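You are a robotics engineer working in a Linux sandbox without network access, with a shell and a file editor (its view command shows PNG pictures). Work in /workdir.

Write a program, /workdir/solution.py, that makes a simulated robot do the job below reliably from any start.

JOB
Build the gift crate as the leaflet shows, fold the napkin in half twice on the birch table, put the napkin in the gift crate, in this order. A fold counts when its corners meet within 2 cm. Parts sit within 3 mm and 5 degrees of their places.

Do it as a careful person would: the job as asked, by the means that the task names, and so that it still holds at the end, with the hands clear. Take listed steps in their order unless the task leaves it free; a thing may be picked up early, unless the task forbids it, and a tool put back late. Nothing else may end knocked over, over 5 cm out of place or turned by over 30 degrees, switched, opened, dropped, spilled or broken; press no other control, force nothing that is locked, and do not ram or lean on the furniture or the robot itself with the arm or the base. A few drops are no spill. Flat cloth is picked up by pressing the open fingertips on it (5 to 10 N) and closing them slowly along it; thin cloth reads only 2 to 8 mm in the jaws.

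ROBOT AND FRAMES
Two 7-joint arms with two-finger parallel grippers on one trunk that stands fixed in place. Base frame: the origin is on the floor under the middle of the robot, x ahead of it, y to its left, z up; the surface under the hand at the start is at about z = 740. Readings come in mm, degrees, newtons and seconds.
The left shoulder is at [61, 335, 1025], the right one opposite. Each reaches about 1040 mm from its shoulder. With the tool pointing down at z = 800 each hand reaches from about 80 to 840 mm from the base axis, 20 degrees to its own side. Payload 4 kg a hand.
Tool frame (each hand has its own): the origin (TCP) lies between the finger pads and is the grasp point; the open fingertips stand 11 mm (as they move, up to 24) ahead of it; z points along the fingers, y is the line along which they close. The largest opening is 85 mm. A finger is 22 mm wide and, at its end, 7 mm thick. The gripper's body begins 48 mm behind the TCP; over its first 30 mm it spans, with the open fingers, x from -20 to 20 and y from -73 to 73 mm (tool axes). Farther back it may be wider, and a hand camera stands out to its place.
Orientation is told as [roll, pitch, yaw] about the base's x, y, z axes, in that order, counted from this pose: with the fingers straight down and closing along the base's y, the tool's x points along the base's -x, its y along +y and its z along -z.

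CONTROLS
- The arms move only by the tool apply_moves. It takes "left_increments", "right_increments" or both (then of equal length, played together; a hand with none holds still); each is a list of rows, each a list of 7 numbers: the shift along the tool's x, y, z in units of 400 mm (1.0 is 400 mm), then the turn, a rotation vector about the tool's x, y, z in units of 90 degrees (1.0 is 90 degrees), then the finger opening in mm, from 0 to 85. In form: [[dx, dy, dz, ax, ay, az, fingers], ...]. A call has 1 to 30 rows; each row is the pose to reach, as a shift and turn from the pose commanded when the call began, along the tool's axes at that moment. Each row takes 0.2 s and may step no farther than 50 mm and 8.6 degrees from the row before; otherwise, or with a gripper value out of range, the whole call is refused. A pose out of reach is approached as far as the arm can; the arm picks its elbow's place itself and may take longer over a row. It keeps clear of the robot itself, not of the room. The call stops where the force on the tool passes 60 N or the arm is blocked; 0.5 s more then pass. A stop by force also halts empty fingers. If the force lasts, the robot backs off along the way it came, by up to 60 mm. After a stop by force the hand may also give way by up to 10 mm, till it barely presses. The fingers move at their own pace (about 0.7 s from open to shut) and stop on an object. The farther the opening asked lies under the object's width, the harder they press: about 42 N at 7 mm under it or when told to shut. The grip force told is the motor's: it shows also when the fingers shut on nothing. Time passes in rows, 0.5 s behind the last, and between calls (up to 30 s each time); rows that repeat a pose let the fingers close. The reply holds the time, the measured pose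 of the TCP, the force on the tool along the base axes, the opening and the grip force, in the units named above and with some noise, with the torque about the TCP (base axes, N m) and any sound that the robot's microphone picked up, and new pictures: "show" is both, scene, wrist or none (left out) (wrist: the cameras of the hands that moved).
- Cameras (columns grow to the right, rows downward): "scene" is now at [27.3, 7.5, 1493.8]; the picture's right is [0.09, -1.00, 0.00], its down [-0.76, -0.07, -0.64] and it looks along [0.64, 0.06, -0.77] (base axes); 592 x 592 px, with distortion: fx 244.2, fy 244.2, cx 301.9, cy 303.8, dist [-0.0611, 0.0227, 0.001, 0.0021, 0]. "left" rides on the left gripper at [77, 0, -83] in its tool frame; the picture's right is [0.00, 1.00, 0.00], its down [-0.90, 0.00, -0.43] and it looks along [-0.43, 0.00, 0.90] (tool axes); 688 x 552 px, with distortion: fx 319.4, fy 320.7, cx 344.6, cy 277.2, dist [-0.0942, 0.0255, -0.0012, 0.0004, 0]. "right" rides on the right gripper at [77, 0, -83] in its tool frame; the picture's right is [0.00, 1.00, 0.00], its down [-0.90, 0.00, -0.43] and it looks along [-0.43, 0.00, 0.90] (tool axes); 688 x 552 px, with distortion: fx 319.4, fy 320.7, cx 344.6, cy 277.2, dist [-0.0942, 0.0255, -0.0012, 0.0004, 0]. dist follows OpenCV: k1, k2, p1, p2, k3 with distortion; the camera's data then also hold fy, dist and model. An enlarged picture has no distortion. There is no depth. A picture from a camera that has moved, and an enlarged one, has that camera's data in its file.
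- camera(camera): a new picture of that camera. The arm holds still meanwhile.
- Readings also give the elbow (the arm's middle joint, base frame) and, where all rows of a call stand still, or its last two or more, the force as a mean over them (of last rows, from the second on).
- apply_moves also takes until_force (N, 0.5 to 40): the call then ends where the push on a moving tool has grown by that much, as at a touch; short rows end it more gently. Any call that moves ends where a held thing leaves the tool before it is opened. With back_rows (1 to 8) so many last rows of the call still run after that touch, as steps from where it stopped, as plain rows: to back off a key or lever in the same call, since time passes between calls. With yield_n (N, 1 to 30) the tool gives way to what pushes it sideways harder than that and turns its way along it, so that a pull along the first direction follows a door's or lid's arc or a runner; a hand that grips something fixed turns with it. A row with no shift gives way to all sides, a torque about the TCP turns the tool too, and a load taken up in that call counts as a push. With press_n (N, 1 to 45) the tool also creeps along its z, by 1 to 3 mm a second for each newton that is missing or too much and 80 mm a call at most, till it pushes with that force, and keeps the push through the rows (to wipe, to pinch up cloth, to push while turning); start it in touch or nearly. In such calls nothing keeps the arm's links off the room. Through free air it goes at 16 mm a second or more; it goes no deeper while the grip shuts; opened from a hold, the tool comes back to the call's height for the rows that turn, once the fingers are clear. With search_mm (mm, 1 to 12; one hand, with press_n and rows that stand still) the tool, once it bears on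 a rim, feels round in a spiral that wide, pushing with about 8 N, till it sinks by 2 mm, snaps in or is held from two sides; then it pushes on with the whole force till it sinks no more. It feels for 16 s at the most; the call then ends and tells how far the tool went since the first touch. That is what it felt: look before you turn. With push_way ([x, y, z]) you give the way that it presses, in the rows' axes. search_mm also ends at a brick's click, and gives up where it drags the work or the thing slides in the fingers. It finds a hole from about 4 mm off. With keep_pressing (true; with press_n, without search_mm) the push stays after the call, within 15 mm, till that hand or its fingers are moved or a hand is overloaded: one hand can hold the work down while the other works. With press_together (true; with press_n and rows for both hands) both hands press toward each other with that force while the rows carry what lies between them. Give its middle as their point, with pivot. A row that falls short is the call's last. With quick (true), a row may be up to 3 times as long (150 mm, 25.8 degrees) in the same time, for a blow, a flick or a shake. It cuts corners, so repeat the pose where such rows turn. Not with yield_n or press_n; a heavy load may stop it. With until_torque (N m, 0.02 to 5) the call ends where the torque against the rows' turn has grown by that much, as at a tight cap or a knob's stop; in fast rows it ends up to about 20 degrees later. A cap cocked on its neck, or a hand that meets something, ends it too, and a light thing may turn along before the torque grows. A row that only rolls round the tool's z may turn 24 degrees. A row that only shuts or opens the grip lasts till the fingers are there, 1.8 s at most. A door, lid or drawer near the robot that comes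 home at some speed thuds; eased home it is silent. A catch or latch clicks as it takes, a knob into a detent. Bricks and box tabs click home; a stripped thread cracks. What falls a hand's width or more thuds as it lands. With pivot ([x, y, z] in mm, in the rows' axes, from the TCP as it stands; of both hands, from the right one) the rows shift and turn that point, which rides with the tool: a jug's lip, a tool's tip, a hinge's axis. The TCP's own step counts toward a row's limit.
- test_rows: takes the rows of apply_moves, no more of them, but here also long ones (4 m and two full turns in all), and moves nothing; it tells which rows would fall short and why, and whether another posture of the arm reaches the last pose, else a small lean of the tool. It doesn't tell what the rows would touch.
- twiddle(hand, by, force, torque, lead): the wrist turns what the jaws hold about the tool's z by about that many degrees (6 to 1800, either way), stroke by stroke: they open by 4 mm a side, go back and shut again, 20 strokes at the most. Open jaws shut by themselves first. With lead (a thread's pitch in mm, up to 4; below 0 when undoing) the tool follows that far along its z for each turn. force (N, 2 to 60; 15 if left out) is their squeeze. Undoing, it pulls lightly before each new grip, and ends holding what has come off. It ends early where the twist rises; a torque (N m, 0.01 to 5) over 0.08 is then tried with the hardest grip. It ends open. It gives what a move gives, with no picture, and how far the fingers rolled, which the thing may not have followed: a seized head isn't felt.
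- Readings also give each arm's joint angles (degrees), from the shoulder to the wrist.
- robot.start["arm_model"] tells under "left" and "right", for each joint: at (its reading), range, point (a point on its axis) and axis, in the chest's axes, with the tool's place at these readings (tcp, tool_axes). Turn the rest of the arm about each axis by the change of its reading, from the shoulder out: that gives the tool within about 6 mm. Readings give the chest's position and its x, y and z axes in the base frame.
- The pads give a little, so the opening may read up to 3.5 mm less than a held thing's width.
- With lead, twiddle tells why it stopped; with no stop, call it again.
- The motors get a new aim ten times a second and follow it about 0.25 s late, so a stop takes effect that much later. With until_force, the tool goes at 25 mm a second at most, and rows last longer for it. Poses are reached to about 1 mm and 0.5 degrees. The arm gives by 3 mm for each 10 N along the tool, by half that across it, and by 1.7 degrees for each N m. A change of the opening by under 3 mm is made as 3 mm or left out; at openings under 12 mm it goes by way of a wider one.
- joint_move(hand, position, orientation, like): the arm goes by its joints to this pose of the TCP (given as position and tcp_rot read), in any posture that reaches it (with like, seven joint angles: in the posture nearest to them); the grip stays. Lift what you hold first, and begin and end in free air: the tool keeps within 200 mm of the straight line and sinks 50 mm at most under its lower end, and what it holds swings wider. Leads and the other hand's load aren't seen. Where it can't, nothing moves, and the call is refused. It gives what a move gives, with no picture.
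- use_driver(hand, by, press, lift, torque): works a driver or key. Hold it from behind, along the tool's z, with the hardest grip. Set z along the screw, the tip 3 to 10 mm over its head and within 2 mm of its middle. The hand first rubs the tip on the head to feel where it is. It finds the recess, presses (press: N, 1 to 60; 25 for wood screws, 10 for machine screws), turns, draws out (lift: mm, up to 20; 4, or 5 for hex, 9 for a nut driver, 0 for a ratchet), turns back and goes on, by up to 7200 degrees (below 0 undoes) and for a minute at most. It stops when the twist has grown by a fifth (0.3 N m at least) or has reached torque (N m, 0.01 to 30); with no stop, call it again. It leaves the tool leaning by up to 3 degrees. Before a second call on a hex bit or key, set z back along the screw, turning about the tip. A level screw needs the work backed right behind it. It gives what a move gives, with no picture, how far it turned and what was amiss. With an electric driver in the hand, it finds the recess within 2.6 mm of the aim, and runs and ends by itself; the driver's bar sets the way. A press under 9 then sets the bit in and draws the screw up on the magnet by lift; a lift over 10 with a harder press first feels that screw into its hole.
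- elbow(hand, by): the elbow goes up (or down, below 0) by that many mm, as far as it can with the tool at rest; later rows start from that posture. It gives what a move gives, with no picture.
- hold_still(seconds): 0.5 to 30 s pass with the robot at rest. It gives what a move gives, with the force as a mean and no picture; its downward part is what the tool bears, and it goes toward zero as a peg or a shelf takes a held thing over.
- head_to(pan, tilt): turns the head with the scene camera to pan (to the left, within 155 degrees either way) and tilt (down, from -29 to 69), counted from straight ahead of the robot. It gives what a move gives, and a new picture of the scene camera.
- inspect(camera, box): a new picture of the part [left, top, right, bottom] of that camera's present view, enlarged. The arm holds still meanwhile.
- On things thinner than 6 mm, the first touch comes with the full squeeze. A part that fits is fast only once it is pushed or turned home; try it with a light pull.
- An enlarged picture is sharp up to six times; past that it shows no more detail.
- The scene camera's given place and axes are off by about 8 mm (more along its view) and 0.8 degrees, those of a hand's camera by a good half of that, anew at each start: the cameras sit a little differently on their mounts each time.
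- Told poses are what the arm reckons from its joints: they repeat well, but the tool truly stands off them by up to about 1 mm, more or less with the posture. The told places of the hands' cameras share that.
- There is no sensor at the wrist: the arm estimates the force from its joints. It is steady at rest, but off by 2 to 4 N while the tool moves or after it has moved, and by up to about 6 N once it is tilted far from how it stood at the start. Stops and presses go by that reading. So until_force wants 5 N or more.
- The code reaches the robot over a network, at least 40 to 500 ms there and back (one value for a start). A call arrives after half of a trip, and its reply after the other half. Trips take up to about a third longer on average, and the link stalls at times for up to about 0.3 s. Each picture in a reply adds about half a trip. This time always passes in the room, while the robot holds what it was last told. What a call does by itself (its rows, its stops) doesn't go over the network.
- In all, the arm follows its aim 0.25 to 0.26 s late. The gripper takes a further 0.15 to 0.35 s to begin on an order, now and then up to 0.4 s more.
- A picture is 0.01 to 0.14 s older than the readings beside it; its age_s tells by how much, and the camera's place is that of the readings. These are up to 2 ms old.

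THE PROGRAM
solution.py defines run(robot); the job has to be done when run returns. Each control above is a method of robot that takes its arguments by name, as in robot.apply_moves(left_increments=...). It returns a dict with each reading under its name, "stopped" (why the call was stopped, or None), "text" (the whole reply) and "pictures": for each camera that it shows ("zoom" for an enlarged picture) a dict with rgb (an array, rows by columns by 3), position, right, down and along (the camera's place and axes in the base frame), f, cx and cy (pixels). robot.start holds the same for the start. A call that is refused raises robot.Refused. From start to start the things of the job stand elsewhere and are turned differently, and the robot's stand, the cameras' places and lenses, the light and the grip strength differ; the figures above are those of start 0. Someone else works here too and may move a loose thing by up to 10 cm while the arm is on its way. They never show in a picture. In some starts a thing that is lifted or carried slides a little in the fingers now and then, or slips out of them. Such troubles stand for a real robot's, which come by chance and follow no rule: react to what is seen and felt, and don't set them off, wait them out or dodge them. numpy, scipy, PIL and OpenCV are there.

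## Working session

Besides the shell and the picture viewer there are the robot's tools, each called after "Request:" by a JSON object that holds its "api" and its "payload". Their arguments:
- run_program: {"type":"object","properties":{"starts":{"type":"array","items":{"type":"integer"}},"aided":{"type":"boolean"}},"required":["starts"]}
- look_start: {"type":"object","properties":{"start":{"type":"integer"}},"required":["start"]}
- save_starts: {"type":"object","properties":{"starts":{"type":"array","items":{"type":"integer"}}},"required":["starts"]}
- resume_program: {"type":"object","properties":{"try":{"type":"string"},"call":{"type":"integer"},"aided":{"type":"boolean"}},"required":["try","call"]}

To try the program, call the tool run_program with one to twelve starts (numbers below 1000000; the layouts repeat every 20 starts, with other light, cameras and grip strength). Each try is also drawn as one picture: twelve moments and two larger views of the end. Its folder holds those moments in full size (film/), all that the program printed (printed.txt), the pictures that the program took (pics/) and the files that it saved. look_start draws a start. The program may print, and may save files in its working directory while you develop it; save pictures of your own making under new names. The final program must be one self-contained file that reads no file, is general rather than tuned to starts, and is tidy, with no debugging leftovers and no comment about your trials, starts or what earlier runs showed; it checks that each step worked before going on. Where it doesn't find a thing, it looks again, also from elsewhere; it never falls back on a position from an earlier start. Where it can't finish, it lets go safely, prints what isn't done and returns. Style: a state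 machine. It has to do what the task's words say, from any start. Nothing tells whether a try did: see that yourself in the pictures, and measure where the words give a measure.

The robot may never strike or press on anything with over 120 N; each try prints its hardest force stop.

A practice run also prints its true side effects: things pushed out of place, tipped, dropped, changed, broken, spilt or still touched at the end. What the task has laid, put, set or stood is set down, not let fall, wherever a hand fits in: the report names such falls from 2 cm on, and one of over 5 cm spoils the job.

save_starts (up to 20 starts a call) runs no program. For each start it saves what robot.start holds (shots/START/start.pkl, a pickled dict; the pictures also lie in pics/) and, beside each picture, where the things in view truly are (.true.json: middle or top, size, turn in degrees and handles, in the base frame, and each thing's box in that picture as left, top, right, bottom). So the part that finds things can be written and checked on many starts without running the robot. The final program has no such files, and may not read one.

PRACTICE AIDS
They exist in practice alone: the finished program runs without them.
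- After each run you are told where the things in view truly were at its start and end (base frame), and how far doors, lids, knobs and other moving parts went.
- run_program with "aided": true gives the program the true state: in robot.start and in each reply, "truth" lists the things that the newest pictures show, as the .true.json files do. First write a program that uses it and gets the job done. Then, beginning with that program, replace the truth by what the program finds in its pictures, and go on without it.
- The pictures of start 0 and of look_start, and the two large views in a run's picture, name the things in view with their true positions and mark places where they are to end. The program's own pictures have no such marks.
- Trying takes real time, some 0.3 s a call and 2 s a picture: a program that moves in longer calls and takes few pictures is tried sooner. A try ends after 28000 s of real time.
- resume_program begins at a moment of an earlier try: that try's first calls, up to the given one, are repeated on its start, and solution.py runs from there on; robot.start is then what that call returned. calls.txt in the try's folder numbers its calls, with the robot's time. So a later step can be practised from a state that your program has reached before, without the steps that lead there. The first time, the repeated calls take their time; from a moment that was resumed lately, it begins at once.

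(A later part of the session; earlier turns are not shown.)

```bash
cd /workdir; cat src/a_core.py
```

```text
"""Builds the gift crate, folds the napkin twice on the table and lays it in the crate.

Lengths are in mm and angles in degrees, in the base frame unless said otherwise.
"""
import collections
import itertools

import cv2
import numpy as np
from scipy import ndimage, optimize, stats
from scipy.spatial.transform import Rotation

UP = np.array([0.0, 0.0, 1.0])
TOOL_DOWN = np.diag([-1.0, 1.0, -1.0])
USUAL_CAST = np.array([0.05, -0.1])     # the tints of white, until a camera's own are measured


class Trouble(Exception):
    """The job cannot be carried on."""


class Interrupted(Exception):
    """A move through free air was stopped: the hand met something or lost what it held."""


# ---------------------------------------------------------------- geometry

def unit(v):
    v = np.asarray(v, float)
    return v / np.linalg.norm(v, axis=-1, keepdims=True)


def dist(a, b):
    return float(np.linalg.norm(np.asarray(a, float) - np.asarray(b, float)))


def heading(yaw):
    return np.array([np.cos(np.radians(yaw)), np.sin(np.radians(yaw)), 0.0])


def yaw_of(v):
    return float(np.degrees(np.arctan2(v[1], v[0])))


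def nearest_turn(angle, to, period=360.0):
    """The angle, give or take whole periods, that lies nearest to another."""
    return to + (angle - to + period / 2) % period - period / 2


def at_height(p, z):
    return np.array([p[0], p[1], z], float)


def turn(axis, angle):
    return Rotation.from_rotvec(unit(axis) * angle, degrees=True).as_matrix()


def tool_axes(yaw, lean=0.0):
    """Fingers down and turned by yaw; a lean above 0 tips the hand toward its camera's side."""
    return turn(UP, yaw) @ turn([0, 1, 0], -lean) @ TOOL_DOWN


def fingertip_reach(opening):
    """How far the fingertips stand ahead of the TCP."""
    return float(np.interp(opening, [0, 14, 26, 40, 60, 85], [24.0, 24.4, 23.9, 22.4, 18.8, 11.0]))


# ---------------------------------------------------------------- pictures

class View:
    """A picture with its camera, set right by the mount's error (shift, rotation vector) and the colour cast."""

    def __init__(self, picture, mount=np.zeros(6), cast=USUAL_CAST):
        self.picture, self.cast = picture, cast
        self.rgb = np.asarray(picture["rgb"])
        self.height, self.width = self.rgb.shape[:2]
        self.set_mount(mount)
        self.focal = np.array([picture["f"], picture.get("fy", picture["f"])], float)
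        self.centre = np.array([picture["cx"], picture["cy"]], float) - 0.5
        self.distortion = np.array(picture.get("dist", np.zeros(5)), float)
        self.smooth = cv2.GaussianBlur(self.rgb.astype(np.float32), (0, 0), 0.8)

    def set_mount(self, mount):
        told = np.column_stack([self.picture[k] for k in ("right", "down", "along")])
        self.position = np.asarray(self.picture["position"], float) + told @ mount[:3]
        self.axes = told @ Rotation.from_rotvec(mount[3:], degrees=True).as_matrix()

    def _distort(self, x, y):
        k1, k2, p1, p2, k3 = self.distortion
        r2 = x * x + y * y
        gain = 1 + r2 * (k1 + r2 * (k2 + r2 * k3))
        return (x * gain + 2 * p1 * x * y + p2 * (r2 + 2 * x * x),
                y * gain + p1 * (r2 + 2 * y * y) + 2 * p2 * x * y)

    def project(self, points):
        local = (np.asarray(points, float) - self.position) @ self.axes
        depth = np.maximum(local[..., 2], 1.0)
        x, y = self._distort(np.clip(local[..., 0] / depth, -9, 9), np.clip(local[..., 1] / depth, -9, 9))
        return np.stack([x, y], -1) * self.focal + self.centre

    def ray(self, pixels):
        seen = (np.asarray(pixels, float) - self.centre) / self.focal
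        ideal = seen.copy()
        for _ in range(12):
            ideal += seen - np.stack(self._distort(ideal[..., 0], ideal[..., 1]), -1)
        return unit(np.concatenate([ideal, np.ones_like(ideal[..., :1])], -1) @ self.axes.T)

    def on_level(self, pixels, z):
        rays = self.ray(pixels)
        return self.position + rays * ((z - self.position[2]) / rays[..., 2:])

    def shows(self, points, margin=2):
        px = self.project(points)
        return ((px[..., 0] >= margin) & (px[..., 0] < self.width - margin)
                & (px[..., 1] >= margin) & (px[..., 1] < self.height - margin))

    def mm_per_pixel(self, point):
        return dist(point, self.position) / self.focal[0]

    def colours(self, points):
        return sample(self.smooth, self.project(points))

    def tints(self, points):
        """Red and blue against green, as log ratios: shade hardly changes them."""
        colours = self.colours(points)
        red, green, blue = np.moveaxis(np.log(colours + 8.0), -1, 0)
        cut_off = 0.12 * ramp(colours[..., 0], 235, 252) * ramp(red - green, 0.1, 0.25)
        return red - green + cut_off - self.cast[0], blue - green - self.cast[1]

    def outline_fit(self, points, tangents, shifts, faint):
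        """How well (up to 1) a model outline lies on the picture's edges, for each shift in pixels.

        faint is the relative step in colour per pixel that counts as half an edge.
        """
        pixels = self.project(points)
        along = unit(self.project(points + 0.1 * tangents) - pixels)
        at = pixels + shifts[..., None, :]
        level = np.linalg.norm(sample(self.smooth, at), axis=-1) + 20
        edge, clutter = (np.linalg.norm(sample(self.smooth, at + d / 2) - sample(self.smooth, at - d / 2), axis=-1)
                         for d in (along[:, ::-1] * [1, -1], along))
        return ((edge - clutter) / (edge + clutter + faint * level)).mean(-1)


def square_of_shifts(span, step):
    steps = np.arange(-span, span + step / 2, step)
    return np.stack(np.meshgrid(steps, steps, indexing="ij"), -1)


def sample(image, pixels):
    shape = pixels.shape[:-1]
    flat = pixels.astype(np.float32).reshape(-1, 2)
    flat = np.pad(flat, ((0, -len(flat) % 1024), (0, 0))).reshape(-1, 1024, 2)
    found = cv2.remap(image, flat, None, cv2.INTER_LINEAR, borderMode=cv2.BORDER_REPLICATE)
    return found.reshape(-1, *image.shape[2:])[:int(np.prod(shape))].reshape(*shape, *image.shape[2:])


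def ramp(values, zero, one):
    return np.clip((values - zero) / (one - zero), 0, 1)


class Grid:
    """A level raster in space: rows run along x, columns along y."""

    def __init__(self, low, high, z, step):
        self.low, self.z, self.step = np.array(low[:2], float), z, step
        x, y = np.meshgrid(np.arange(low[0], high[0], step), np.arange(low[1], high[1], step), indexing="ij")
        self.points = np.stack([x, y, np.full_like(x, z, dtype=float)], -1)
        self.shape = x.shape

    def point(self, cells):
        xy = self.low + np.asarray(cells, float) * self.step
        return np.concatenate([xy, np.full_like(xy[..., :1], self.z)], -1)

    def cell(self, points):
        return (np.asarray(points, float)[..., :2] - self.low) / self.step

    def read(self, image, points):
        return ndimage.map_coordinates(image, np.moveaxis(self.cell(points), -1, 0), order=1)


def peak(scores):
    """Place of the highest score in a 2D array, between its cells."""
    best = np.array(np.unravel_index(np.argmax(scores), scores.shape))
    place = best.astype(float)
    for axis, step in enumerate(np.eye(2, dtype=int)):
        if 0 < best[axis] < scores.shape[axis] - 1:
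            a, b, c = (scores[tuple(best + k * step)] for k in (-1, 0, 1))
            place[axis] += 0.5 * (a - c) / min(a - 2 * b + c, -1e-9)
    return place


# ---------------------------------------------------------------- arms

class Hand:
    """One arm with its gripper and camera. A pose is a pair: the TCP's position and the tool's axes."""

    def __init__(self, robot, side):
        self.robot, self.side = robot, side
        self.sign = 1 if side == "left" else -1
        self.shoulder = np.array(robot.start["arm_model"][side]["point"][1]) + robot.start["chest position"]
        self.mount, self.cast = np.zeros(6), USUAL_CAST
        self.note(robot.start)
        self.opening = min(self.width, 85.0)

    def note(self, reply):
        self.position = np.array(reply[self.side + "_position"], float)
        self.axes = Rotation.from_euler("xyz", reply[self.side + "_tcp_rot"], degrees=True).as_matrix() @ TOOL_DOWN
        self.width = reply[self.side + "_grip_width"]
        self.joints = reply[self.side + "_joint angles"]
        self.stopped = reply["stopped"]
        self.reply = reply

    @property
    def pose(self):
        return self.position, self.axes

    @property
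    def tip(self):
        return self.position + self.axes[:, 2] * fingertip_reach(self.opening)

    def wrist_yaw(self, axes):
        """Yaw, counted within the range that this arm's wrist turns through."""
        return nearest_turn(yaw_of(axes[:, 1]) - 90, 140 * self.sign)

    def reaches(self, position, axes):
        wrist = position - 309.5 * axes[:, 2]
        bend = self.sign * (self.wrist_yaw(axes) - yaw_of(wrist - self.shoulder))
        return 256 < dist(wrist, self.shoulder) < 720 and 5 < bend < 325

    def within_reach(self, point, axes, ahead=24.0):
        """The pose with this point so far ahead of the TCP, leaning and turned as far as the arm needs it."""
        bend = self.sign * (self.wrist_yaw(axes) - yaw_of(point - self.shoulder))
        axes = turn(UP, self.sign * (np.clip(bend, 8, 322) - bend)) @ axes
        hinge = np.cross(UP, self.shoulder - point)
        for lean in sorted(np.arange(-55, 56), key=abs):
            leaning = turn(hinge, lean) @ axes
            if 265 < dist(point - (309.5 + ahead) * leaning[:, 2], self.shoulder) < 712:
                return point - ahead * leaning[:, 2], leaning
        raise Trouble("the napkin is out of reach")

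    def over_shoulder_zone(self, position, axes):
        """The pose, raised if the arm cannot fold so far."""
        wrist = position - 309.5 * axes[:, 2] - self.shoulder
        if np.linalg.norm(wrist) < 255:
            position = position + UP * (np.sqrt(255 ** 2 - wrist[0] ** 2 - wrist[1] ** 2) - wrist[2])
        return position, axes

    def way(self, start, end):
        """The straight way between two poses, as a function of its share, and the angle turned on it."""
        spin = self.wrist_yaw(end[1]) - self.wrist_yaw(start[1])
        rest = Rotation.from_matrix(start[1].T @ turn(UP, -spin) @ end[1]).as_rotvec(degrees=True)

        def pose_at(share):
            return (start[0] + (end[0] - start[0]) * share,
                    turn(UP, spin * share) @ start[1] @ Rotation.from_rotvec(rest * share, degrees=True).as_matrix())

        return pose_at, abs(spin) + np.linalg.norm(rest)

    def path(self, stops, step=40.0, swing=8.0):
        """Poses along straight ways from here through the stops; the wrist turns as its range allows."""
        poses = [self.pose]
        for stop in stops:
            pose_at, angle = self.way(poses[-1], stop)
            count = int(np.ceil(max(dist(stop[0], poses[-1][0]) / step, angle / swing) - 1e-3))
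            poses += [pose_at(share) for share in np.linspace(0, 1, count + 1)[1:]]
        return poses[1:] or poses

    def row(self, pose):
        shift = self.axes.T @ (pose[0] - self.position) / 400
        spin = Rotation.from_matrix(self.axes.T @ pose[1]).as_rotvec(degrees=True) / 90
        return [float(v) for v in (*shift, *spin, self.opening)]

    def command(self, poses, **options):
        self.note(self.robot.apply_moves(**{self.side + "_increments": [self.row(pose) for pose in poses]}, **options))

    def go(self, *stops, opening=None, step=40.0):
        """Through free air by way of the stops."""
        if opening is not None:
            self.opening = opening
        poses = [self.over_shoulder_zone(*pose) for pose in self.path(stops, step)]
        while poses:
            chunk, poses = poses[:14], poses[14:]
            self.command(self.path(chunk, 49.0, 8.5)[:30])
            if self.stopped:
                raise Interrupted(self.stopped)
            if dist(self.position, chunk[-1][0]) > 12 or dist(self.axes, chunk[-1][1]) > 0.15:
                raise Interrupted("the arm fell short")

    def feel(self, position, axes, force=6.0, step=2.5):
        """Slowly toward a pose, until the hand meets something. Tells whether it did."""
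        self.command(self.path([(position, axes)], max(step, dist(position, self.position) / 30)), until_force=force)
        return bool(self.stopped)

    def settle(self, position, axes):
        """Small corrections until the pose is met closely."""
        for _ in range(4):
            off = np.degrees(Rotation.from_matrix(self.axes.T @ axes).magnitude())
            if dist(self.position[:2], position[:2]) + 1.8 * off < 0.7 and abs(self.position[2] - position[2]) < 1.5:
                break
            self.go((position, axes))

    def rise(self, z, step=40.0):
        if self.position[2] < z - 3:
            self.go((at_height(self.position, z), self.axes), step=step)

    def grip(self, opening):
        self.opening = opening
        self.command([self.pose] * 3)

    def take_posture(self, position, yaw):
        """Goes to a pose with the elbow up and out, and the wrist's range centred as planned."""
        bearing = yaw_of(position - self.shoulder) * self.sign
        like = [-bearing - 20, 25, -30, 95, 15, 62, float(np.clip(165 + bearing - self.sign * yaw, -170, 170))]
        self.note(self.robot.joint_move(hand=self.side, position=[float(v) for v in position],
                                        orientation=[0.0, 0.0, float(nearest_turn(yaw, 0))], like=like))

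    def look(self):
        return View(self.robot.camera(camera=self.side)["pictures"][self.side], self.mount, self.cast)

    def look_closer(self, view, points, margin):
        """An enlarged picture round the points, with a margin in pixels."""
        pixels, size = view.project(points), np.array([view.width, view.height], float)
        low, high = pixels.min(0) - margin, pixels.max(0) + margin
        half = size / 2 * np.clip(((high - low) / size).max(), 1 / 6, 1)
        middle = np.clip((low + high) / 2, half, size - half)
        box = [int(round(v)) for v in (*(middle - half), *(middle + half))]
        return View(self.robot.inspect(camera=self.side, box=box)["pictures"]["zoom"], self.mount, self.cast)


def command_all(poses, **options):
    """Plays the poses of one or both hands, given by hand, in one call."""
    robot = next(iter(poses)).robot
    reply = robot.apply_moves(**{hand.side + "_increments": [hand.row(pose) for pose in own]
                                 for hand, own in poses.items()}, **options)
    for hand in poses:
        hand.note(reply)
    return reply["stopped"]


def go_together(hands, stops, step):
    """Moves the hands in step; each stop holds a pose for each of them."""
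    stops = list(stops)
    while stops:
        poses, last = {hand: [] for hand in hands}, [hand.pose for hand in hands]
        while stops:
            ways = [hand.way(start, end) for hand, start, end in zip(hands, last, stops[0])]
            count = int(np.ceil(max(max(dist(start[0], end[0]) / step, angle / 7, 0.1)
                                    for start, end, (_, angle) in zip(last, stops[0], ways))))
            shares = np.linspace(0, 1, count + 1)[1:31 - len(poses[hands[0]])]
            for hand, (pose_at, _) in zip(hands, ways):
                poses[hand] += [pose_at(share) for share in shares]
            if len(shares) < count:
                break
            last = stops.pop(0)
        if command_all(poses):
            raise Interrupted(hands[0].stopped)
        if any(dist(hand.position, poses[hand][-1][0]) > 12 for hand in hands):
            raise Interrupted("an arm fell short")
```

```bash
cd /workdir; cat dev/lib26.py
```

```text
def hover(f,poses,opening):
    room=max(0,300-(poses[f.left][0][1]-poses[f.right][0][1]))/2
    for h,(p,ax) in poses.items():
        f.travel(h,h.within_reach(at_height(p,f.work.table_z+100)+[0,h.sign*room,0],ax,0),opening)
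    go_together(list(poses),[[raised(p,60) for p in poses.values()]],25)
def edge_pinch(f,cs,a,d,op,yaws,leans=(0,0),sides=(13,13)):
    L,R=f.left,f.right; robot=f.work.robot; yaw=yaw_of(cs[0]-cs[1]); s=heading(yaw); a=heading(yaw+a)
    g={h:f.square_to(h,c+a*(dd-op/2)-s*h.sign*sd,yaw+y,ln) for h,c,y,ln,sd,dd in zip((L,R),cs,yaws,leans,sides,np.ones(2)*d)}
    poses={h:(at_height(p,f.work.table_z)-ax[:,2]*fingertip_reach(op),ax) for h,(p,ax) in g.items()}
    hover(f,poses,op); L.look(); R.look()
    go_together((L,R),[[raised(p,14) for p in poses.values()]],20)
    for h,p in poses.items(): h.settle(*raised(p,14)); h.feel(*raised(p,-8),5)
    dbg('touch',[h.tip.round(1) for h in poses])
    rows={h:[] for h in poses}
    for x in (op,*np.arange(op,11,-3),0,0,0):
        for h in poses:
            h.opening=float(x); rows[h].append(h.row((h.position+a*(op-x)/2,h.axes)))
    r=robot.apply_moves(**{h.side+'_increments':rows[h] for h in poses},press_n=7)
    for h in poses: h.note(r)
    dbg('pinch',[h.tip.round() for h in poses],L.width,R.width,tc(robot))
    return Carry(L,R)
def release(f,out,op=26,up=4):
    H=(f.left,f.right); rows={h:[] for h in H}
    for x,m,z in [(12,4,0),(op,op/2,0),(op,op/2,0),(op,op/2,0)]:
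        for h in H: h.opening=float(x); rows[h].append(h.row((h.position+out*m+UP*(z+x/2*abs(h.axes[2,1])),h.axes)))
    r=f.work.robot.apply_moves(**{h.side+'_increments':rows[h] for h in H})
    for h in H: h.note(r)
    go_together(H,[[(h.position+UP*12+out*6,h.axes) for h in H],[(h.position+UP*70+out*6,h.axes) for h in H]],10)
def fold_over(f,c,get,a,d,thick):
    robot=f.work.robot; yaw=c.stop[3]; way=heading(yaw+a)
    def s(ts,x,h): return (at_height(np.mean(ts,0),f.work.table_z)-way*x+UP*h,yaw)
    ts=get(); c.go(s(ts,160,160-d),s(ts,d+45,48),step=12)
    for h in c.hands: h.look()
    ts=get(); dbg('near',tc(robot),[h.tip.round() for h in c.hands])
    c.go(s(ts,d+8,12+thick),s(ts,d,2+thick),step=6)
    dbg('landed',tc(robot),[h.tip.round() for h in c.hands])
    release(f,way,26,d-4)
    dbg('FOLDED',tc(robot))
def by(C,k): return C[np.argsort(-C[:,k])]
def fold1(f,d=26):
    robot=f.work.robot; C=corners(robot); i=np.argsort(C[:,0])
    c=edge_pinch(f,by(C[i[:2]],1),-90,d,44,(0,-180))
    c.go((c.middle + UP * 50,), (f.over_table(f.near_edge + 190, f.lane, 315), 90, 0, c.span - 10), step=20)
    c.stretch(); c.shake(); dbg('hang',tc(robot),[h.tip.round() for h in c.hands])
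    def stop(x,h): return (f.over_table(f.near_edge+x,f.lane,h),90,0)
    c.go(stop(262,305),step=20); c.go(stop(250,272),stop(160,268),stop(45,135))
    dbg('half laid',tc(robot))
    for h in c.hands: h.look()
    fold_over(f,c,lambda: by(corners(robot)[i[2:]],1),-90,d,2)
def fold2(f,d=28):
    robot=f.work.robot; C=corners(robot); i=np.argsort(C[:,1])
    cloth=f.survey(f.near_edge + 170, f.lane - 30, 270)
    n=C[i[:2]].mean(0); n[0]=C[i[:2],0].min(); n[1]=C[i[:2],1].max(); yaw=yaw_of(C[i[2:]].mean(0)-C[i[:2]].mean(0)); a=heading(yaw); out=heading(yaw+90)
    far=cloth.border(n+a*25,out); dbg('end',n,far)
    c=edge_pinch(f,np.array([n,n+out*((far-n)@out)]),90,d,46,(180,0),(0,14))
    span=c.span
    def get():
        P=corners(robot)[i[2:]]; m=P.mean(0); m[0]+=n[0]-C[i[:2],0].mean(); return np.array([m,m+out*(span+26)])
    c.go((c.middle+UP*25+a*15,),step=10)
    fold_over(f,c,get,90,d,4)

def side_look(h):
    v=h.look(); h.look_closer(v,np.array([h.tip+[0,0,0]]),70)
def release(f,out,op=26,report=True):
    H=(f.left,f.right); rows={h:[] for h in H}; robot=f.work.robot
    for x,m,z in [(12,4,0),(op,op/2,0),(op,op/2,0),(op,op/2,0),(op,op/2,6),(op,op/2,12),(op,op/2,12)]:
        for h in H: h.opening=float(x); rows[h].append(h.row((h.position+out*m+UP*(z+x/2*abs(h.axes[2,1])),h.axes)))
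    r=robot.apply_moves(**{h.side+'_increments':rows[h] for h in H})
    for h in H: h.note(r)
    dbg('opened',tc(robot))
    for h in H: side_look(h)
    go_together(H,[[(h.position+out*12-UP*2,h.axes) for h in H],[(h.position+out*22-UP*8,h.axes) for h in H]],4)
    for h in H: h.feel(h.position+out*3-UP*14,h.axes,5)
    dbg('pressed',tc(robot),[h.tip.round() for h in H])
    go_together(H,[[(h.position+UP*70,h.axes) for h in H]],10)
def fold1(f,d=26):
    robot=f.work.robot; C=corners(robot); i=np.argsort(C[:,0])
    c=edge_pinch(f,by(C[i[:2]],1),-90,d,44,(0,-180))
    c.go((c.middle + UP * 50,), (f.over_table(f.near_edge + 170, f.lane, 315), 90, 0, c.span - 10), step=20)
    c.stretch(); c.go((c.middle,90,0,c.span+3)); dbg('hang',tc(robot),[h.tip.round() for h in c.hands])
    def stop(x,h): return (f.over_table(f.near_edge+x,f.lane,h),90,0)
    c.go(stop(-18,315),step=22); c.go(stop(-18,200),stop(100,170),stop(250,150)); dbg('wiped',tc(robot))
    c.go(stop(262,310),step=20); dbg('hang',tc(robot))
    c.go(stop(262,290),stop(215,235),stop(130,170),stop(10,150))
    dbg('half laid',tc(robot))
    for h in c.hands: h.look()
    fold_over(f,c,lambda: by(corners(robot)[i[2:]],1),-90,d,2)
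def edge_pinch(f,cs,a,d,op,yaws,leans=(0,0),sides=(13,13),tilt=0):
    L,R=f.left,f.right; robot=f.work.robot; yaw=yaw_of(cs[0]-cs[1]); s=heading(yaw); a=heading(yaw+a)
    g={h:f.square_to(h,c+a*(d-op/2)-s*h.sign*sd,yaw+y,ln) for h,c,y,ln,sd in zip((L,R),cs,yaws,leans,sides)}
    g={h:(p,turn(np.cross(a,UP),tilt)@ax) for h,(p,ax) in g.items()}
    poses={h:(at_height(p,f.work.table_z)-ax[:,2]*fingertip_reach(op),ax) for h,(p,ax) in g.items()}
    hover(f,poses,op); L.look(); R.look()
    go_together((L,R),[[raised(p,16) for p in poses.values()]],20)
    for h,p in poses.items(): h.settle(*raised(p,16)); h.feel(*raised(p,-8),5)
    dbg('touch',[h.tip.round(1) for h in poses])
    rows={h:[] for h in poses}
    for x in (op,*np.arange(op,11,-3),0,0,0):
        for h in poses:
            h.opening=float(x); rows[h].append(h.row((h.position+a*(op-x)/2,h.axes)))
    r=robot.apply_moves(**{h.side+'_increments':rows[h] for h in poses},press_n=7)
    for h in poses: h.note(r)
    dbg('pinch',[h.tip.round() for h in poses],L.width,R.width,tc(robot))
    return Carry(L,R)
def release(f,out,op=26,far=22):
    H=(f.left,f.right); rows={h:[] for h in H}; robot=f.work.robot; T={h:(h.tip,h.axes) for h in H}
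    def P(h,m,z): return h.within_reach(T[h][0]+out*m+UP*(z+h.opening/2*abs(T[h][1][2,1])),T[h][1])
    for x,m,z in [(12,4,0),(op,op/2,0),(op,op/2,0),(op,op/2,0),(op,op/2,6),(op,op/2,12),(op,op/2,12)]:
        for h in H: h.opening=float(x); rows[h].append(h.row(P(h,m,z)))
    r=robot.apply_moves(**{h.side+'_increments':rows[h] for h in H})
    for h in H: h.note(r)
    dbg('opened',tc(robot))
    go_together(H,[[P(h,op/2+far/2,12) for h in H],[P(h,op/2+far,4) for h in H]],4)
    for h in H: h.feel(h.position+out*3-UP*14,h.axes,5)
    dbg('pressed',tc(robot),[h.tip.round() for h in H])
    go_together(H,[[P(h,op/2+far,70) for h in H]],10)
def fold2(f,d=44,inset=40,tilt=0,op=38):
    robot=f.work.robot; C=corners(robot); i=np.argsort(C[:,1])
    cloth=f.survey(f.near_edge + 170, f.lane - 30, 270)
    n=C[i[:2]].mean(0); n[1]=C[i[:2],1].max(); yaw=yaw_of(C[i[2:]].mean(0)-C[i[:2]].mean(0)); a=heading(yaw); out=heading(yaw+90)
    far=cloth.border(n+a*25,out); dbg('end',n,far)
    c=edge_pinch(f,np.array([n,n+out*((far-n)@out)]),90,d,op,(180,0),(6,16),(inset,16),tilt)
    span=c.span
    def get():
        m=corners(robot)[i[2:]].mean(0)+out*inset; return np.array([m,m+out*span])
    c.go((c.middle+UP*25+a*15,),step=10)
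    fold_over(f,c,get,90,d-2,4)
def carry(f,d=46):
    robot=f.work.robot; w=f.work; cloth=f.survey(f.near_edge + 170, f.lane + 30, 240)
    yaw=cloth.weave(cloth.middle,100); a,s=heading(yaw),heading(yaw+90)
    e=cloth.border(cloth.middle,-s,40); cs=np.array([cloth.border(e+s*25,a)-s*25,cloth.border(e+s*25,-a)-s*25]); dbg('crease',cs)
    c=edge_pinch(f,cs,90,d,40,(180,0),(0,16),(17,17),0)
    c.go((c.middle+UP*40+s*10,),(c.middle+UP*150+s*50,),step=12); dbg('hang',tc(robot),[h.width for h in c.hands])
    cy=nearest_turn(w.crate.yaw,0,90); way=heading(cy-90)
    def stop(x,h): return (w.crate.middle+way*x+UP*h,cy)
    c.go((at_height(c.middle,w.table_z+215),),stop(-70,200),step=20); dbg('over',tc(robot)); spy(robot,c.middle-UP*100)
    c.go(stop(-80,130),stop(-70,105),stop(30,25),stop(42,8),step=10); dbg('down',tc(robot),w.crate.middle)
    H=c.hands
    for h in H: h.opening=24
    command_all({h:[h.pose]*3 for h in H}); go_together(H,[[raised(h.pose,90) for h in H]],12)
    dbg('IN',tc(robot))
    f.park_right(); f.look_at(w.crate.middle,0,200)
def plain_pinch(f,ps,yaw,op,leans=(4,14),press=7):
    L,R=f.left,f.right; robot=f.work.robot
    g={h:f.square_to(h,p,yaw+y,ln) for h,p,y,ln in zip((L,R),ps,(180,0),leans)}
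    poses={h:(at_height(p,f.work.table_z)-ax[:,2]*fingertip_reach(op),ax) for h,(p,ax) in g.items()}
    hover(f,poses,op)
    go_together((L,R),[[raised(p,16) for p in poses.values()]],20)
    for h,p in poses.items(): h.settle(*raised(p,16)); h.feel(*raised(p,-8),5)
    dbg('touch',[h.tip.round(1) for h in poses],tc(robot))
    rows=[[0.0]*6+[float(x)] for x in (op,op,*np.arange(op,11,-3),0,0,0)]
    r=robot.apply_moves(**{h.side+'_increments':rows for h in poses},press_n=press)
    for h in poses: h.note(r); h.opening=0.0
    dbg('pinch',[h.tip.round() for h in poses],L.width,R.width,tc(robot))
    return Carry(L,R)
def mid2(f,op=46,bias=0,insets=(20,20)):
    robot=f.work.robot; C=corners(robot); i=np.argsort(C[:,1])
    cloth=f.survey(f.near_edge + 170, f.lane - 30, 270)
    yaw=cloth.weave(cloth.middle,200); a,s=heading(yaw),heading(yaw+90)
    m=C.mean(0)-a*70+s*bias; dbg('yaw',yaw,yaw_of(C[i[2:]].mean(0)-C[i[:2]].mean(0))-90,m)
    c=plain_pinch(f,[cloth.border(m,a)-a*insets[0],cloth.border(m,-a)+a*insets[1]],yaw,op)
    c.go((c.middle+UP*80,),step=10); dbg('half up',tc(robot))
    c.go((c.middle+UP*85,),step=10); c.stretch(); c.go((c.middle,c.stop[3],0,c.span+3)); dbg('hang',tc(robot),[h.width for h in c.hands]); spy(robot,c.middle-UP*80,60)
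    p=at_height(c.middle,f.work.table_z)+s*60
    c.go((p+UP*160,),(p-s*15+UP*125,),(p-s*60+UP*95,),(p-s*150+UP*20,),(p-s*165+UP*8,),step=12); dbg('laid',tc(robot))
    f.let_go(*c.hands,opening=30); dbg('FOLDED',tc(robot))
def carry(f,op=40,d=33):
    robot=f.work.robot; w=f.work; cloth=f.survey(f.near_edge + 170, f.lane - 30, 240)
    yaw=cloth.weave(cloth.middle,100); a,s=heading(yaw),heading(yaw+90)
    m=cloth.border(cloth.middle,s,40)-s*(160-d); dbg('ridge',cloth.border(cloth.middle,-s,40),m)
    c=plain_pinch(f,[cloth.border(m,a)-a*20,cloth.border(m,-a)+a*20],yaw,op)
    c.go((c.middle+UP*40+s*10,),(c.middle+UP*150+s*50,),step=12); dbg('hang',tc(robot),[h.width for h in c.hands])
    cy=nearest_turn(w.crate.yaw,0,90); way=heading(cy-90)
    def stop(x,h): return (w.crate.middle+way*x+UP*h,cy)
    c.go((at_height(c.middle,w.table_z+215),),stop(-70,200),step=20); dbg('over',tc(robot))
    c.go(stop(-80,130),stop(-70,100),stop(20,25),stop(32,8),step=10); dbg('down',tc(robot),w.crate.middle)
    f.let_go(*c.hands,opening=30)
    dbg('IN',tc(robot))
    f.park_right(); f.look_at(w.crate.middle,0,200)
```

```bash
cd /workdir; cat src/g_fold.py
```

```text
# ---------------------------------------------------------------- folding the napkin

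PINCH_OPENING = 44.0
LEAST_PINCH = 1.4       # the jaws read at least this much with cloth well between them


class Carry:
    """Both hands with cloth between their fingertips.

    A stop is their middle, then the yaw of the line from the right one to the left, their tilt about it and their span.
    """

    def __init__(self, left, right):
        self.hands = (left, right)
        across = left.tip - right.tip
        self.stop = np.array([*(left.tip + right.tip) / 2, yaw_of(across), 0.0, np.linalg.norm(across[:2])])
        self.own_axes = [turn(UP, -self.stop[3]) @ hand.axes for hand in self.hands]

    @property
    def middle(self):
        return self.stop[:3]

    @property
    def span(self):
        return self.stop[5]

    def poses(self, stop):
        yaw, tilt, span = stop[3:]
        return [hand.within_reach(stop[:3] + heading(yaw) * hand.sign * span / 2,
                                  turn(heading(yaw), tilt) @ turn(UP, yaw) @ axes)
                for hand, axes in zip(self.hands, self.own_axes)]

    def go(self, *stops, step=14.0):
        """Through the stops; what a stop leaves out stays as it was."""
        poses = []
        for middle, *rest in stops:
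            stop = np.array([*middle, *rest, *self.stop[3 + len(rest):]])
            count = int(max(dist(stop[:3], self.middle) / 45, abs(stop - self.stop)[3] / 10)) + 1
            poses += [self.poses(between) for between in np.linspace(self.stop, stop, count + 1)[1:]]
            self.stop = stop
        go_together(self.hands, poses, step)
        if min(hand.width for hand in self.hands) < LEAST_PINCH / 2:
            raise Interrupted("the napkin has left the fingers")

    def stretch(self):
        """Draws the hands apart until the cloth between them is taut, and eases it a little."""
        for _ in range(6):
            rows = [self.poses(self.stop + [0, 0, 0, 0, 0, more]) for more in np.arange(4, 64, 4)]
            taut = command_all(dict(zip(self.hands, zip(*rows))), until_force=7)
            self.stop[5] = dist(*(hand.tip for hand in self.hands))
            if taut or self.span > 430:
                break
        dbg('taut', self.span, [h.width for h in self.hands], [h.reply[h.side + '_ft_force'] for h in self.hands])
        self.go((self.middle, *self.stop[3:5], self.span - 4))

    def shake(self):
        """Swings the hanging cloth to and fro, so that hems and flutes fall out."""
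        across = np.r_[heading(self.stop[3] + 90), 0, 0, 0]
        rows = [self.poses(self.stop + across * shift) for shift in [28, 28, -28, -28] * 2 + [0] * 6]
        if command_all(dict(zip(self.hands, zip(*rows))), quick=True):
            raise Interrupted(self.hands[0].stopped)


class Folder:
    """The states that fold the napkin and lay it in the crate. Each returns the state that follows."""

    def __init__(self, work):
        self.work, self.left, self.right = work, work.left, work.right
        self.tray = None
        self.near_edge = self.left_edge = self.lane = None      # the table's edges; the y along which cloth is laid

    # -- seeing

    def over_table(self, x, y, height):
        return np.array([x, y, self.work.table_z + height])

    def travel(self, hand, pose, opening=None):
        self.work.travel(hand, pose, self.work.table_z + CARRY_HEIGHT, opening)

    def park_right(self):
        self.travel(self.right, (self.over_table(400, self.work.crate.middle[1] - 60, 280), tool_axes(-90)), 60)

    def look_at(self, point, yaw, distance):
        self.travel(self.left, self.left.within_reach(point, tool_axes(yaw), distance), 85)
        return self.left.look()

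    def cloth_in(self, view, height=2.0):
        work = self.work
        grid = Grid((self.near_edge - 30, work.crate.middle[1]), (self.near_edge + 600, self.left_edge + 30),
                    work.table_z + height, 1.0)
        return Cloth(view, grid, ~work.crate.covers(grid.points) & (work.stand.gap_to(grid.points) > 0))

    def survey(self, x, y, distance):
        """The napkin as the left hand sees it from above a place."""
        self.park_right()
        cloth = self.cloth_in(self.look_at(self.over_table(x, y, 0), 90, distance))
        dbg('survey', round(cloth.area), cloth.middle, tc(self.work.robot))
        return cloth

    def get_to_know(self):
        """Sets the left camera right by the crate's pegs, and finds the table's edges."""
        work, left = self.work, self.left
        self.travel(self.right, (self.over_table(400, work.crate.middle[1] - 330, 320), tool_axes(-90)), 60)
        left.take_posture(self.over_table(430, 300, 320), 90)
        views = [self.look_at(work.crate.middle + UP * PEG_HEIGHT, yaw, distance)
                 for yaw, distance in ((0, 140), (20, 330), (90, 230), (180, 130), (225, 310))]
        mount, fit = calibrate_on_pegs(views, work.crate, work.built)
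        dbg('mount L', mount, fit)
        left.mount = mount
        inside = self.over_table(420, work.crate.middle[1] + 370, 0)
        view = self.look_at(inside, 90, 360)
        view.cast = left.cast = colour_cast(view, work.stand)
        dbg('cast', left.cast)
        self.near_edge = inside[0] - table_edge(view, inside, heading(180), 245)
        inside = self.over_table(self.near_edge + 170, inside[1] + 200, 0)
        self.left_edge = inside[1] + table_edge(view, inside, heading(90), 230)
        crate_end = work.crate.pegs()[:, 1].max() + 20
        self.lane = max(crate_end + 215, min(self.left_edge - 285, 335))
        dbg('edges', self.near_edge, self.left_edge, self.lane)
        self.bundle = self.cloth_in(view, 25).middle
        return self.free_corner

    # -- handling

    def pinch(self, grasps, opening=PINCH_OPENING, height=12.0):
        """Presses the open fingertips on the cloth at each hand's (point, axes) and shuts them along it."""
        poses = {hand: (at_height(point, self.work.table_z) - axes[:, 2] * fingertip_reach(opening), axes)
                 for hand, (point, axes) in grasps.items()}
        for hand, pose in poses.items():
            self.travel(hand, raised(pose, height + 50), opening)
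        for hand, pose in poses.items():
            hand.go(raised(pose, height), step=20)
            hand.settle(*raised(pose, height))
            hand.feel(*raised(pose, -8), 5)
        dbg('touch', [h.tip for h in poses])
        rows = [[0.0] * 6 + [float(width)] for width in (opening, *np.arange(opening, 11, -3), 0, 0, 0)]
        reply = self.work.robot.apply_moves(**{hand.side + "_increments": rows for hand in poses}, press_n=7)
        for hand in poses:
            hand.note(reply)
            hand.opening = 0.0
        dbg('pinch', [h.width for h in poses], tc(self.work.robot))
        return all(hand.width >= LEAST_PINCH for hand in poses)

    def let_go(self, *hands, opening=40.0):
        for hand in hands:
            hand.opening = opening
        command_all({hand: [hand.pose] * 3 for hand in hands})
        go_together(hands, [[raised(hand.pose, 90) for hand in hands]], 18)

    def pull(self, *tips):
        """The left hand takes what it holds through these points."""
        self.left.go(*(self.left.within_reach(tip, self.left.axes) for tip in tips), step=15)

    def square_to(self, hand, point, yaw, lean=0.0):
        """A grasp with the fingertips level; the hand leans more or less than asked if the arm needs it."""
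        for change in sorted(range(-24, 25, 2), key=abs):
            axes = tool_axes(yaw, lean + change)
            if hand.reaches(at_height(point, self.work.table_z) - axes[:, 2] * 24, axes):
                return point, axes
        raise Trouble("the napkin is out of reach")

    def lay_over_edge(self, carry, hanging, end, tilt):
        """Hangs the cloth in front of the table and draws it over the edge, so that it comes to lie smooth."""
        def stop(x, height):
            return self.over_table(self.near_edge + x, self.lane, height), 90, tilt

        carry.go(stop(-18, hanging + 25), step=22)
        carry.go(stop(-18, hanging - 35), stop(60, hanging - 55), stop(end - 25, 32), stop(end, 10 + tilt / 8))
        dbg('laid', tc(self.work.robot))
        self.let_go(*carry.hands)

    # -- states

    def free_corner(self):
        """Takes the bundle's near left corner by its crest and lays it out in front of the tray."""
        left = self.left
        view = self.look_at(at_height(self.bundle, self.work.table_z + TRAY_HEIGHT), 180, 200)
        self.tray, fit = find_tray(view, at_height(self.cloth_in(view, 22).middle, self.work.table_z + TRAY_HEIGHT), 25)
        ahead, aside = heading(self.tray.yaw), heading(self.tray.yaw + 90)
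        corner = self.cloth_in(view, 22).farthest(aside - ahead)
        dbg('tray', self.tray.middle, self.tray.yaw, fit, 'corner', (corner - self.tray.middle) @ turn(UP, self.tray.yaw), tc(self.work.robot))
        crest = self.tray.middle - ahead * 69 + aside * 83
        axes = tool_axes(self.tray.yaw + 180)
        pose = (at_height(crest, self.work.table_z + 20) - axes[:, 2] * 24, axes)
        self.travel(left, raised(pose, 70), 56)
        left.go(pose, step=12)
        for left.opening in (0,):
            left.note(self.work.robot.apply_moves(left_increments=[[0.0] * 6 + [float(w)] for w in (48, 40, 32, 24, 16, 0, 0, 0)]))
        dbg('snatch', left.width)
        goal = crest - ahead * 97 + aside * 31
        goal[1] = min(goal[1], self.left_edge - 35)
        self.pull(self.over_table(*crest[:2], 50), self.over_table(*goal[:2], 50), self.over_table(*goal[:2], 6))
        self.let_go(left, opening=60)
        return self.draw_out

    def draw_out(self):
        """Draws the napkin out of the tray by its near right corner."""
        ahead, aside = heading(self.tray.yaw), heading(self.tray.yaw + 90)
        cloth = self.cloth_in(self.look_at(self.tray.middle - ahead * 40, self.tray.yaw + 180, 200), TRAY_HEIGHT)
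        corner = cloth.farthest(-aside - ahead)
        dbg('corner', corner, tc(self.work.robot))
        point = corner + ahead * 18 + aside * 38
        self.pinch({self.left: (point, tool_axes(self.tray.yaw + 180))}, 60, 28)
        goal = self.over_table(self.near_edge + 140, max(self.lane - 130, min(point[1] - 110, 270)), 56)
        self.pull(self.over_table(*point[:2], 56), goal, goal - UP * 51)
        self.let_go(self.left, opening=60)
        return self.spread

    def spread(self):
        """Lifts the napkin near two corners, stretches it and lays it flat."""
        cloth = self.survey(self.near_edge + 200, self.lane - 30, 330)
        corners = [cloth.farthest(heading(135)), cloth.farthest(heading(225))]
        yaw = yaw_of(corners[0] - corners[1]) - 90
        ahead, aside = heading(yaw), heading(yaw + 90)
        grasps = {}
        for hand, corner in zip((self.left, self.right), corners):
            edge = cloth.border(corner + ahead * HEM - aside * hand.sign * 40, aside * hand.sign, 20)
            grasps[hand] = self.square_to(hand, edge - aside * hand.sign * 14, yaw + 90 * hand.sign)
        self.pinch(grasps, 56, 20)
        carry = Carry(self.left, self.right)
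        carry.go((carry.middle + UP * 50,), (self.over_table(self.near_edge + 170, self.lane, 290), 90, 0, carry.span - 15), step=20)
        carry.stretch()
        carry.shake()
        dbg('hang', tc(self.work.robot), [h.tip for h in carry.hands])
        self.lay_over_edge(carry, 245, 265, 0)
        return self.fold_once if self.work.visits['spread'] > 1 else self.spread

    def fold_once(self):
        """Lifts the flat napkin by its middle line, so that it hangs in half, and lays it down that way."""
        cloth = self.survey(self.near_edge + 170, self.lane - 30, 290)
        point = self.over_table(self.near_edge + 120, cloth.middle[1], 2)
        yaw = cloth.weave(point, 110)
        ahead, aside = heading(yaw), heading(yaw + 90)
        grasps = {}
        for hand in (self.left, self.right):
            outward = aside * hand.sign
            middle = cloth.edge(cloth.border(point, outward) - outward * 40, -ahead, 25) + ahead * (NAPKIN_SIDE / 2 + BIAS1)
            grasps[hand] = self.square_to(hand, cloth.edge(middle, outward, 25) - outward * 16, yaw + 90 * hand.sign)
        self.pinch(grasps)
        carry = Carry(self.left, self.right)
        carry.go((carry.middle + UP * 80,), (carry.middle + UP * 190,))
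        dbg('hang', tc(self.work.robot), [h.tip for h in carry.hands])
        carry.stretch()
        carry.shake()
        dbg('hang', tc(self.work.robot), [h.tip for h in carry.hands])
        self.lay_over_edge(carry, 150, 245, 22)
        return self.fold_twice

    def fold_twice(self):
        """Lifts the half by its middle line, turns it across and lays it down as a quarter."""
        cloth = self.survey(self.near_edge + 170, self.lane - 30, 270)
        yaw = cloth.weave(cloth.middle, 200)
        ahead, aside = heading(yaw), heading(yaw + 90)
        grasps = {}
        for hand, inset, lean in ((self.left, 26, 15), (self.right, 16, -12)):
            outward = ahead * hand.sign
            inner = cloth.border(cloth.middle, outward) - outward * 40
            ends = [cloth.edge(inner, side, 25) for side in (aside, -aside)]
            edge = cloth.border(np.mean(ends, 0), outward)
            dbg('mid', ends, edge)
            grasps[hand] = self.square_to(hand, edge - outward * inset + aside * BIAS2, yaw + 180, lean)
        self.pinch(grasps)
        carry = Carry(self.left, self.right)
        carry.go((carry.middle + UP * 80,), (carry.middle + UP * 190,))
        dbg('hang', tc(self.work.robot), [h.tip for h in carry.hands])
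        carry.go((self.over_table(self.near_edge + 120, self.lane, 190), 90, 15), step=20)
        carry.stretch()
        carry.shake()
        dbg('hang', tc(self.work.robot), [h.tip for h in carry.hands])
        self.lay_over_edge(carry, 150, 245, 22)
        return self.put_in_crate

    def put_in_crate(self):
        cloth = self.survey(self.near_edge + 170, self.lane - 20, 220)
        return None

    def recover(self):
        dbg(st(self.left)); dbg(st(self.right))
        raise Trouble("stopped")
BIAS1 = BIAS2 = 0
HEM=55
```

```bash
cd /workdir; cat src/d_cloth.py src/z_run.py
```

```text
# ---------------------------------------------------------------- seeing the napkin

NAPKIN_SIDE = 320.0
STRIPE = 7.5            # the width of the check's white stripes; one may run along an edge
TRAY_SIZE, TRAY_HEIGHT = np.array([170.0, 200.0]), 16.0


def yellow(view, points):
    """How surely (0 to 1) the points show the napkin's yellow fields."""
    red, blue = view.tints(points)
    return ramp(blue, -0.45, -0.68) * ramp(red + blue * 0.6, 0.05, -0.05) * view.shows(points)


def table_edge(view, inside, outward, length):
    """How far outward from a point on the table its edge lies: the sharpest drop in brightness."""
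    steps = np.arange(0, length, 1.0)
    points = inside + steps[:, None, None] * outward + np.arange(-70, 70, 4.0)[:, None] * np.cross(UP, outward)
    green = view.colours(points)[..., 1]
    drops = np.median((green[:-6] - green[6:]) * view.shows(points[6:]), 1)
    return float(steps[np.argmax(ndimage.gaussian_filter1d(drops, 1.5))] + 3)


class Tray:
    def __init__(self, middle, yaw):
        self.middle, self.yaw = np.array(middle, float), float(yaw)

    def gap_to(self, points):
        """From the rim outward; below 0 inside."""
        beyond = abs((np.asarray(points) - self.middle) @ turn(UP, self.yaw))[..., :2] - TRAY_SIZE / 2
        return np.linalg.norm(np.maximum(beyond, 0), axis=-1) + np.minimum(beyond.max(-1), 0)


def find_tray(view, about, reach):
    """The tray, full or empty, by its rim against the wood, and the fit (up to 1)."""
    grid = Grid(about - reach - 150, about + reach + 150, about[2], 1.5)
    blue = view.tints(grid.points)[1]
    wood = ramp(blue, -0.06, -0.16) * ramp(blue, -0.62, -0.5) * view.shows(grid.points)
    other = (1 - wood) * view.shows(grid.points)
    shares = np.linspace(-0.8, 0.8, 14)[:, None]
    near = np.linalg.norm(grid.points - about, axis=-1) <= reach
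    best = (-1.0, None)
    for yaw in np.arange(-45, 45, 1.5):
        outward = np.repeat([heading(yaw + side)[:2] for side in range(0, 360, 90)], len(shares), 0)
        rim = (outward @ turn(UP, yaw)[:2, :2] + np.tile(shares, (4, 1)) * (outward @ turn(UP, yaw - 90)[:2, :2]))
        rim = rim * TRAY_SIZE / 2 @ turn(UP, -yaw)[:2, :2]
        fits = near * (slid_mean(other, (rim - 2.5 * outward) / grid.step)
                       + slid_mean(wood, (rim + 3.5 * outward) / grid.step) - 1)
        if fits.max() > best[0]:
            best = (float(fits.max()), Tray(grid.point(peak(fits)), yaw))
    return best[1], best[0]


class Cloth:
    """The napkin in a picture, taken to lie level. The outline runs round its yellow fields."""

    def __init__(self, view, grid, allowed):
        self.view, self.grid = view, grid
        self.yellow = yellow(view, grid.points) * allowed
        fields = ndimage.binary_opening(self.yellow > 0.5, iterations=2).astype(np.uint8)
        disc = cv2.getStructuringElement(cv2.MORPH_ELLIPSE, (int(24 / grid.step) | 1,) * 2)
        joined = cv2.morphologyEx(fields, cv2.MORPH_CLOSE, disc, borderValue=0)
        contours = cv2.findContours(joined, cv2.RETR_EXTERNAL, cv2.CHAIN_APPROX_NONE)[0]
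        contour = max(contours, key=cv2.contourArea, default=np.zeros((1, 1, 2), np.int32))
        self.mask = cv2.fillPoly(np.zeros_like(fields), [contour], 1) > 0
        self.outline = grid.point(contour[:, 0, ::-1])
        self.area = self.mask.sum() * grid.step ** 2
        self.middle = grid.points[self.mask].mean(0)

    def farthest(self, direction):
        return self.outline[np.argmax(self.outline @ direction)]

    def weave(self, point, radius):
        """The yaw, within 45 degrees of 0, along which the stripes run round a point."""
        along_x, along_y = np.gradient(ndimage.gaussian_filter(self.yellow, 2 / self.grid.step))
        near = self.mask & (np.linalg.norm(self.grid.points - point, axis=-1) < radius)
        slopes = (along_x + 1j * along_y)[near]
        return float(np.degrees(np.angle((slopes ** 4 / (abs(slopes) ** 2 + 1e-9)).sum())) / 4)

    def border(self, point, outward, half_width=12.0):
        """Where the outline lies, seen from a point in the given direction."""
        steps = np.arange(-60, 340, 0.5)
        aside = np.linspace(-half_width, half_width, 7)[:, None, None] * np.cross(UP, outward)
        inside = self.grid.read(self.mask.astype(np.float32), point + aside + steps[:, None] * outward) > 0.5
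        return point + outward * np.percentile(np.where(inside, steps, steps[0]).max(1), 70)

    def profile(self, start, way, steps, half_width):
        """The blue tint along a band, step by step."""
        aside = np.arange(-half_width, half_width + 1, 2.0)[:, None, None] * np.cross(UP, way)
        return np.median(self.view.tints(start + aside + steps[:, None] * way)[1], 0)

    def edge_stripe(self, point, outward, half_width):
        """How much (0 to 1) a white stripe shows just beyond the yellow at this edge."""
        along = np.linspace(-half_width, half_width, 9)[:, None] * np.cross(UP, outward)
        edges = [self.border(spot, outward) for spot in point + along]
        steps = np.arange(-56, 22.0)
        blue = np.median([self.profile(edge, outward, steps, 8) for edge in edges], 0)
        wood, stripe = np.median(blue[steps > 13]), blue[steps < -30].max()
        return float((blue[(steps > 1) & (steps < 8)].max() - wood) / max(stripe - wood, 0.03))

    def edge(self, point, outward, half_width):
        """Where the cloth ends, seen from a point in the given direction, with a white stripe if it shows one."""
        share = self.edge_stripe(point, outward, half_width)
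        dbg('   stripe', round(share, 2))
        return self.border(point, outward) + outward * STRIPE * (share > 0.6)

    def frame(self, point, yaw, spans):
        """The corners of the cloth's part round a point: near left, near right, far right, far left.

        spans tells how far from the point, ahead and to the left, the sides are measured.
        """
        ahead, left = heading(yaw), heading(yaw + 90)
        corners = []
        for x, y in ((-1, 1), (-1, -1), (1, -1), (1, 1)):
            spot = point + ahead * x * spans[0] + left * y * spans[1]
            corners.append(self.border(spot, ahead * x) + self.border(spot, left * y) - spot)
        return np.array(corners)


# ---------------------------------------------------------------- the job

class Work:
    """The hands, and what is known of the table and the things on it."""

    def __init__(self, robot):
        self.robot = robot
        self.left, self.right = Hand(robot, "left"), Hand(robot, "right")
        self.table_z = 740.0
        self.stand = self.crate = None
        self.progress = "nothing is built"
        self.visits = collections.Counter()

    def note_progress(self, text):
        self.progress = text
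        self.visits.clear()
        dbg('==', text, self.right.reply['time_s'])

    def travel(self, hand, pose, lowest, opening=None, balls=HAND_BALLS):
        """To a pose, no lower than given on the way. Goes round the leaflet, and makes wide turns in the open."""
        start, end = ((at_height(p, max(p[2], lowest)), axes) for p, axes in (hand.pose, pose))
        spin = abs(hand.wrist_yaw(end[1]) - hand.wrist_yaw(start[1]))
        stops = [start, end]
        if dist(start[0][:2], end[0][:2]) < 5 and hand.position[2] > pose[0][2] and dist(start[1], end[1]) < 0.1:
            stops = []
        elif self.stand:
            if spin > 60 and min(dist(p[:2], hand.shoulder[:2]) for p in (start[0], end[0])) < 320:
                open_spot = self.stand.in_front(np.array([450.0, end[0][1], max(start[0][2], end[0][2])]))
                stops = [start, (open_spot, start[1]), (open_spot, end[1]), end]
            gaps = [self.stand.gap_to_hand(*way, balls) for way in [start] + hand.path(stops, 15)]
            if min(gaps) < min(20, gaps[0] - 2, gaps[-1] - 2):
                stops[1:1] = [(self.stand.in_front(start[0]), start[1])]
                stops[-1:-1] = [(self.stand.in_front(end[0]), end[1])]
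        hand.go(*stops, pose, opening=opening)

    def measure_crate(self, hand, view, guess, built, reach, pegs=(0, 1, 2, 3)):
        """Takes the crate's pose from its pegs, enlarging them if they are faint. Tells whether they showed."""
        crate, fits = fit_crate([view], guess, built, reach, pegs)
        dbg('crate', crate.middle, round(crate.yaw, 2), fits)
        if np.median(fits) < 0.3 or (len(pegs) == 2 and fits.min() < 0.3):
            zooms = [hand.look_closer(view, np.array([foot, foot + UP * PEG_HEIGHT]), 60)
                     for foot in guess.pegs()[list(pegs)]]
            crate, fits = fit_crate(zooms, guess, built, reach, pegs)
            dbg('crate zoom', crate.middle, round(crate.yaw, 2), fits)
            if np.sort(fits)[len(pegs) // 4] < 0.22:
                return False
        self.crate = crate
        return True

    def locate_crate(self, hand, built, views=()):
        """Measures the crate from above; where it is not as last seen, looks for it. Returns the last picture."""
        stations = itertools.chain(views, STATIONS[1:] + STATIONS[:1])
        guess, reach = self.crate, 4
        while True:
            if guess:
                yaw = nearest_turn(guess.yaw, hand.wrist_yaw(hand.axes), 90)
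                self.travel(hand, (guess.middle + UP * 180, tool_axes(yaw)), self.table_z + CARRY_HEIGHT,
                            min(hand.opening, SLAT_OPENING))
                view = hand.look()
                if self.measure_crate(hand, view, guess, built, reach):
                    return view
            view = next(stations, None)
            if view is None:
                raise Trouble("the crate was not found")
            if not isinstance(view, View):
                self.travel(hand, (np.array(view) + UP * self.table_z, tool_axes(-90)), self.table_z + CARRY_HEIGHT)
                view = hand.look()
            grid = Grid((200, -500), (720, 280), self.table_z + BASE_HEIGHT, 2.5)
            guess, fit = find_crate(view, grid, built, self.crate.yaw if self.crate else 0.0)
            dbg('find crate', guess.middle, guess.yaw, fit)
            guess, reach = (guess if fit > 0.25 else None), 10


def run(robot):
    work = Work(robot)
    builder = Builder(work, None)
    work.left.rise(1060)
    work.left.go((np.array([400, 420, 1080.0]), tool_axes(40)))
    work.right.rise(1060)
    work.right.take_posture(np.array([450, -380, 1060.0]), -90)
    state = builder.get_to_know
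    try:
        while state:
            work.visits[state.__name__] += 1
            if work.visits[state.__name__] > 8:
                raise Trouble(f"{state.__name__} keeps failing")
            try:
                dbg('-', state.__name__)
                state = state()
            except Interrupted as why:
                dbg('INTERRUPTED', why, st(work.right))
                state = state.__self__.recover
    except Trouble as trouble:
        print(f"Not finished: {trouble}; {work.progress}.")
```

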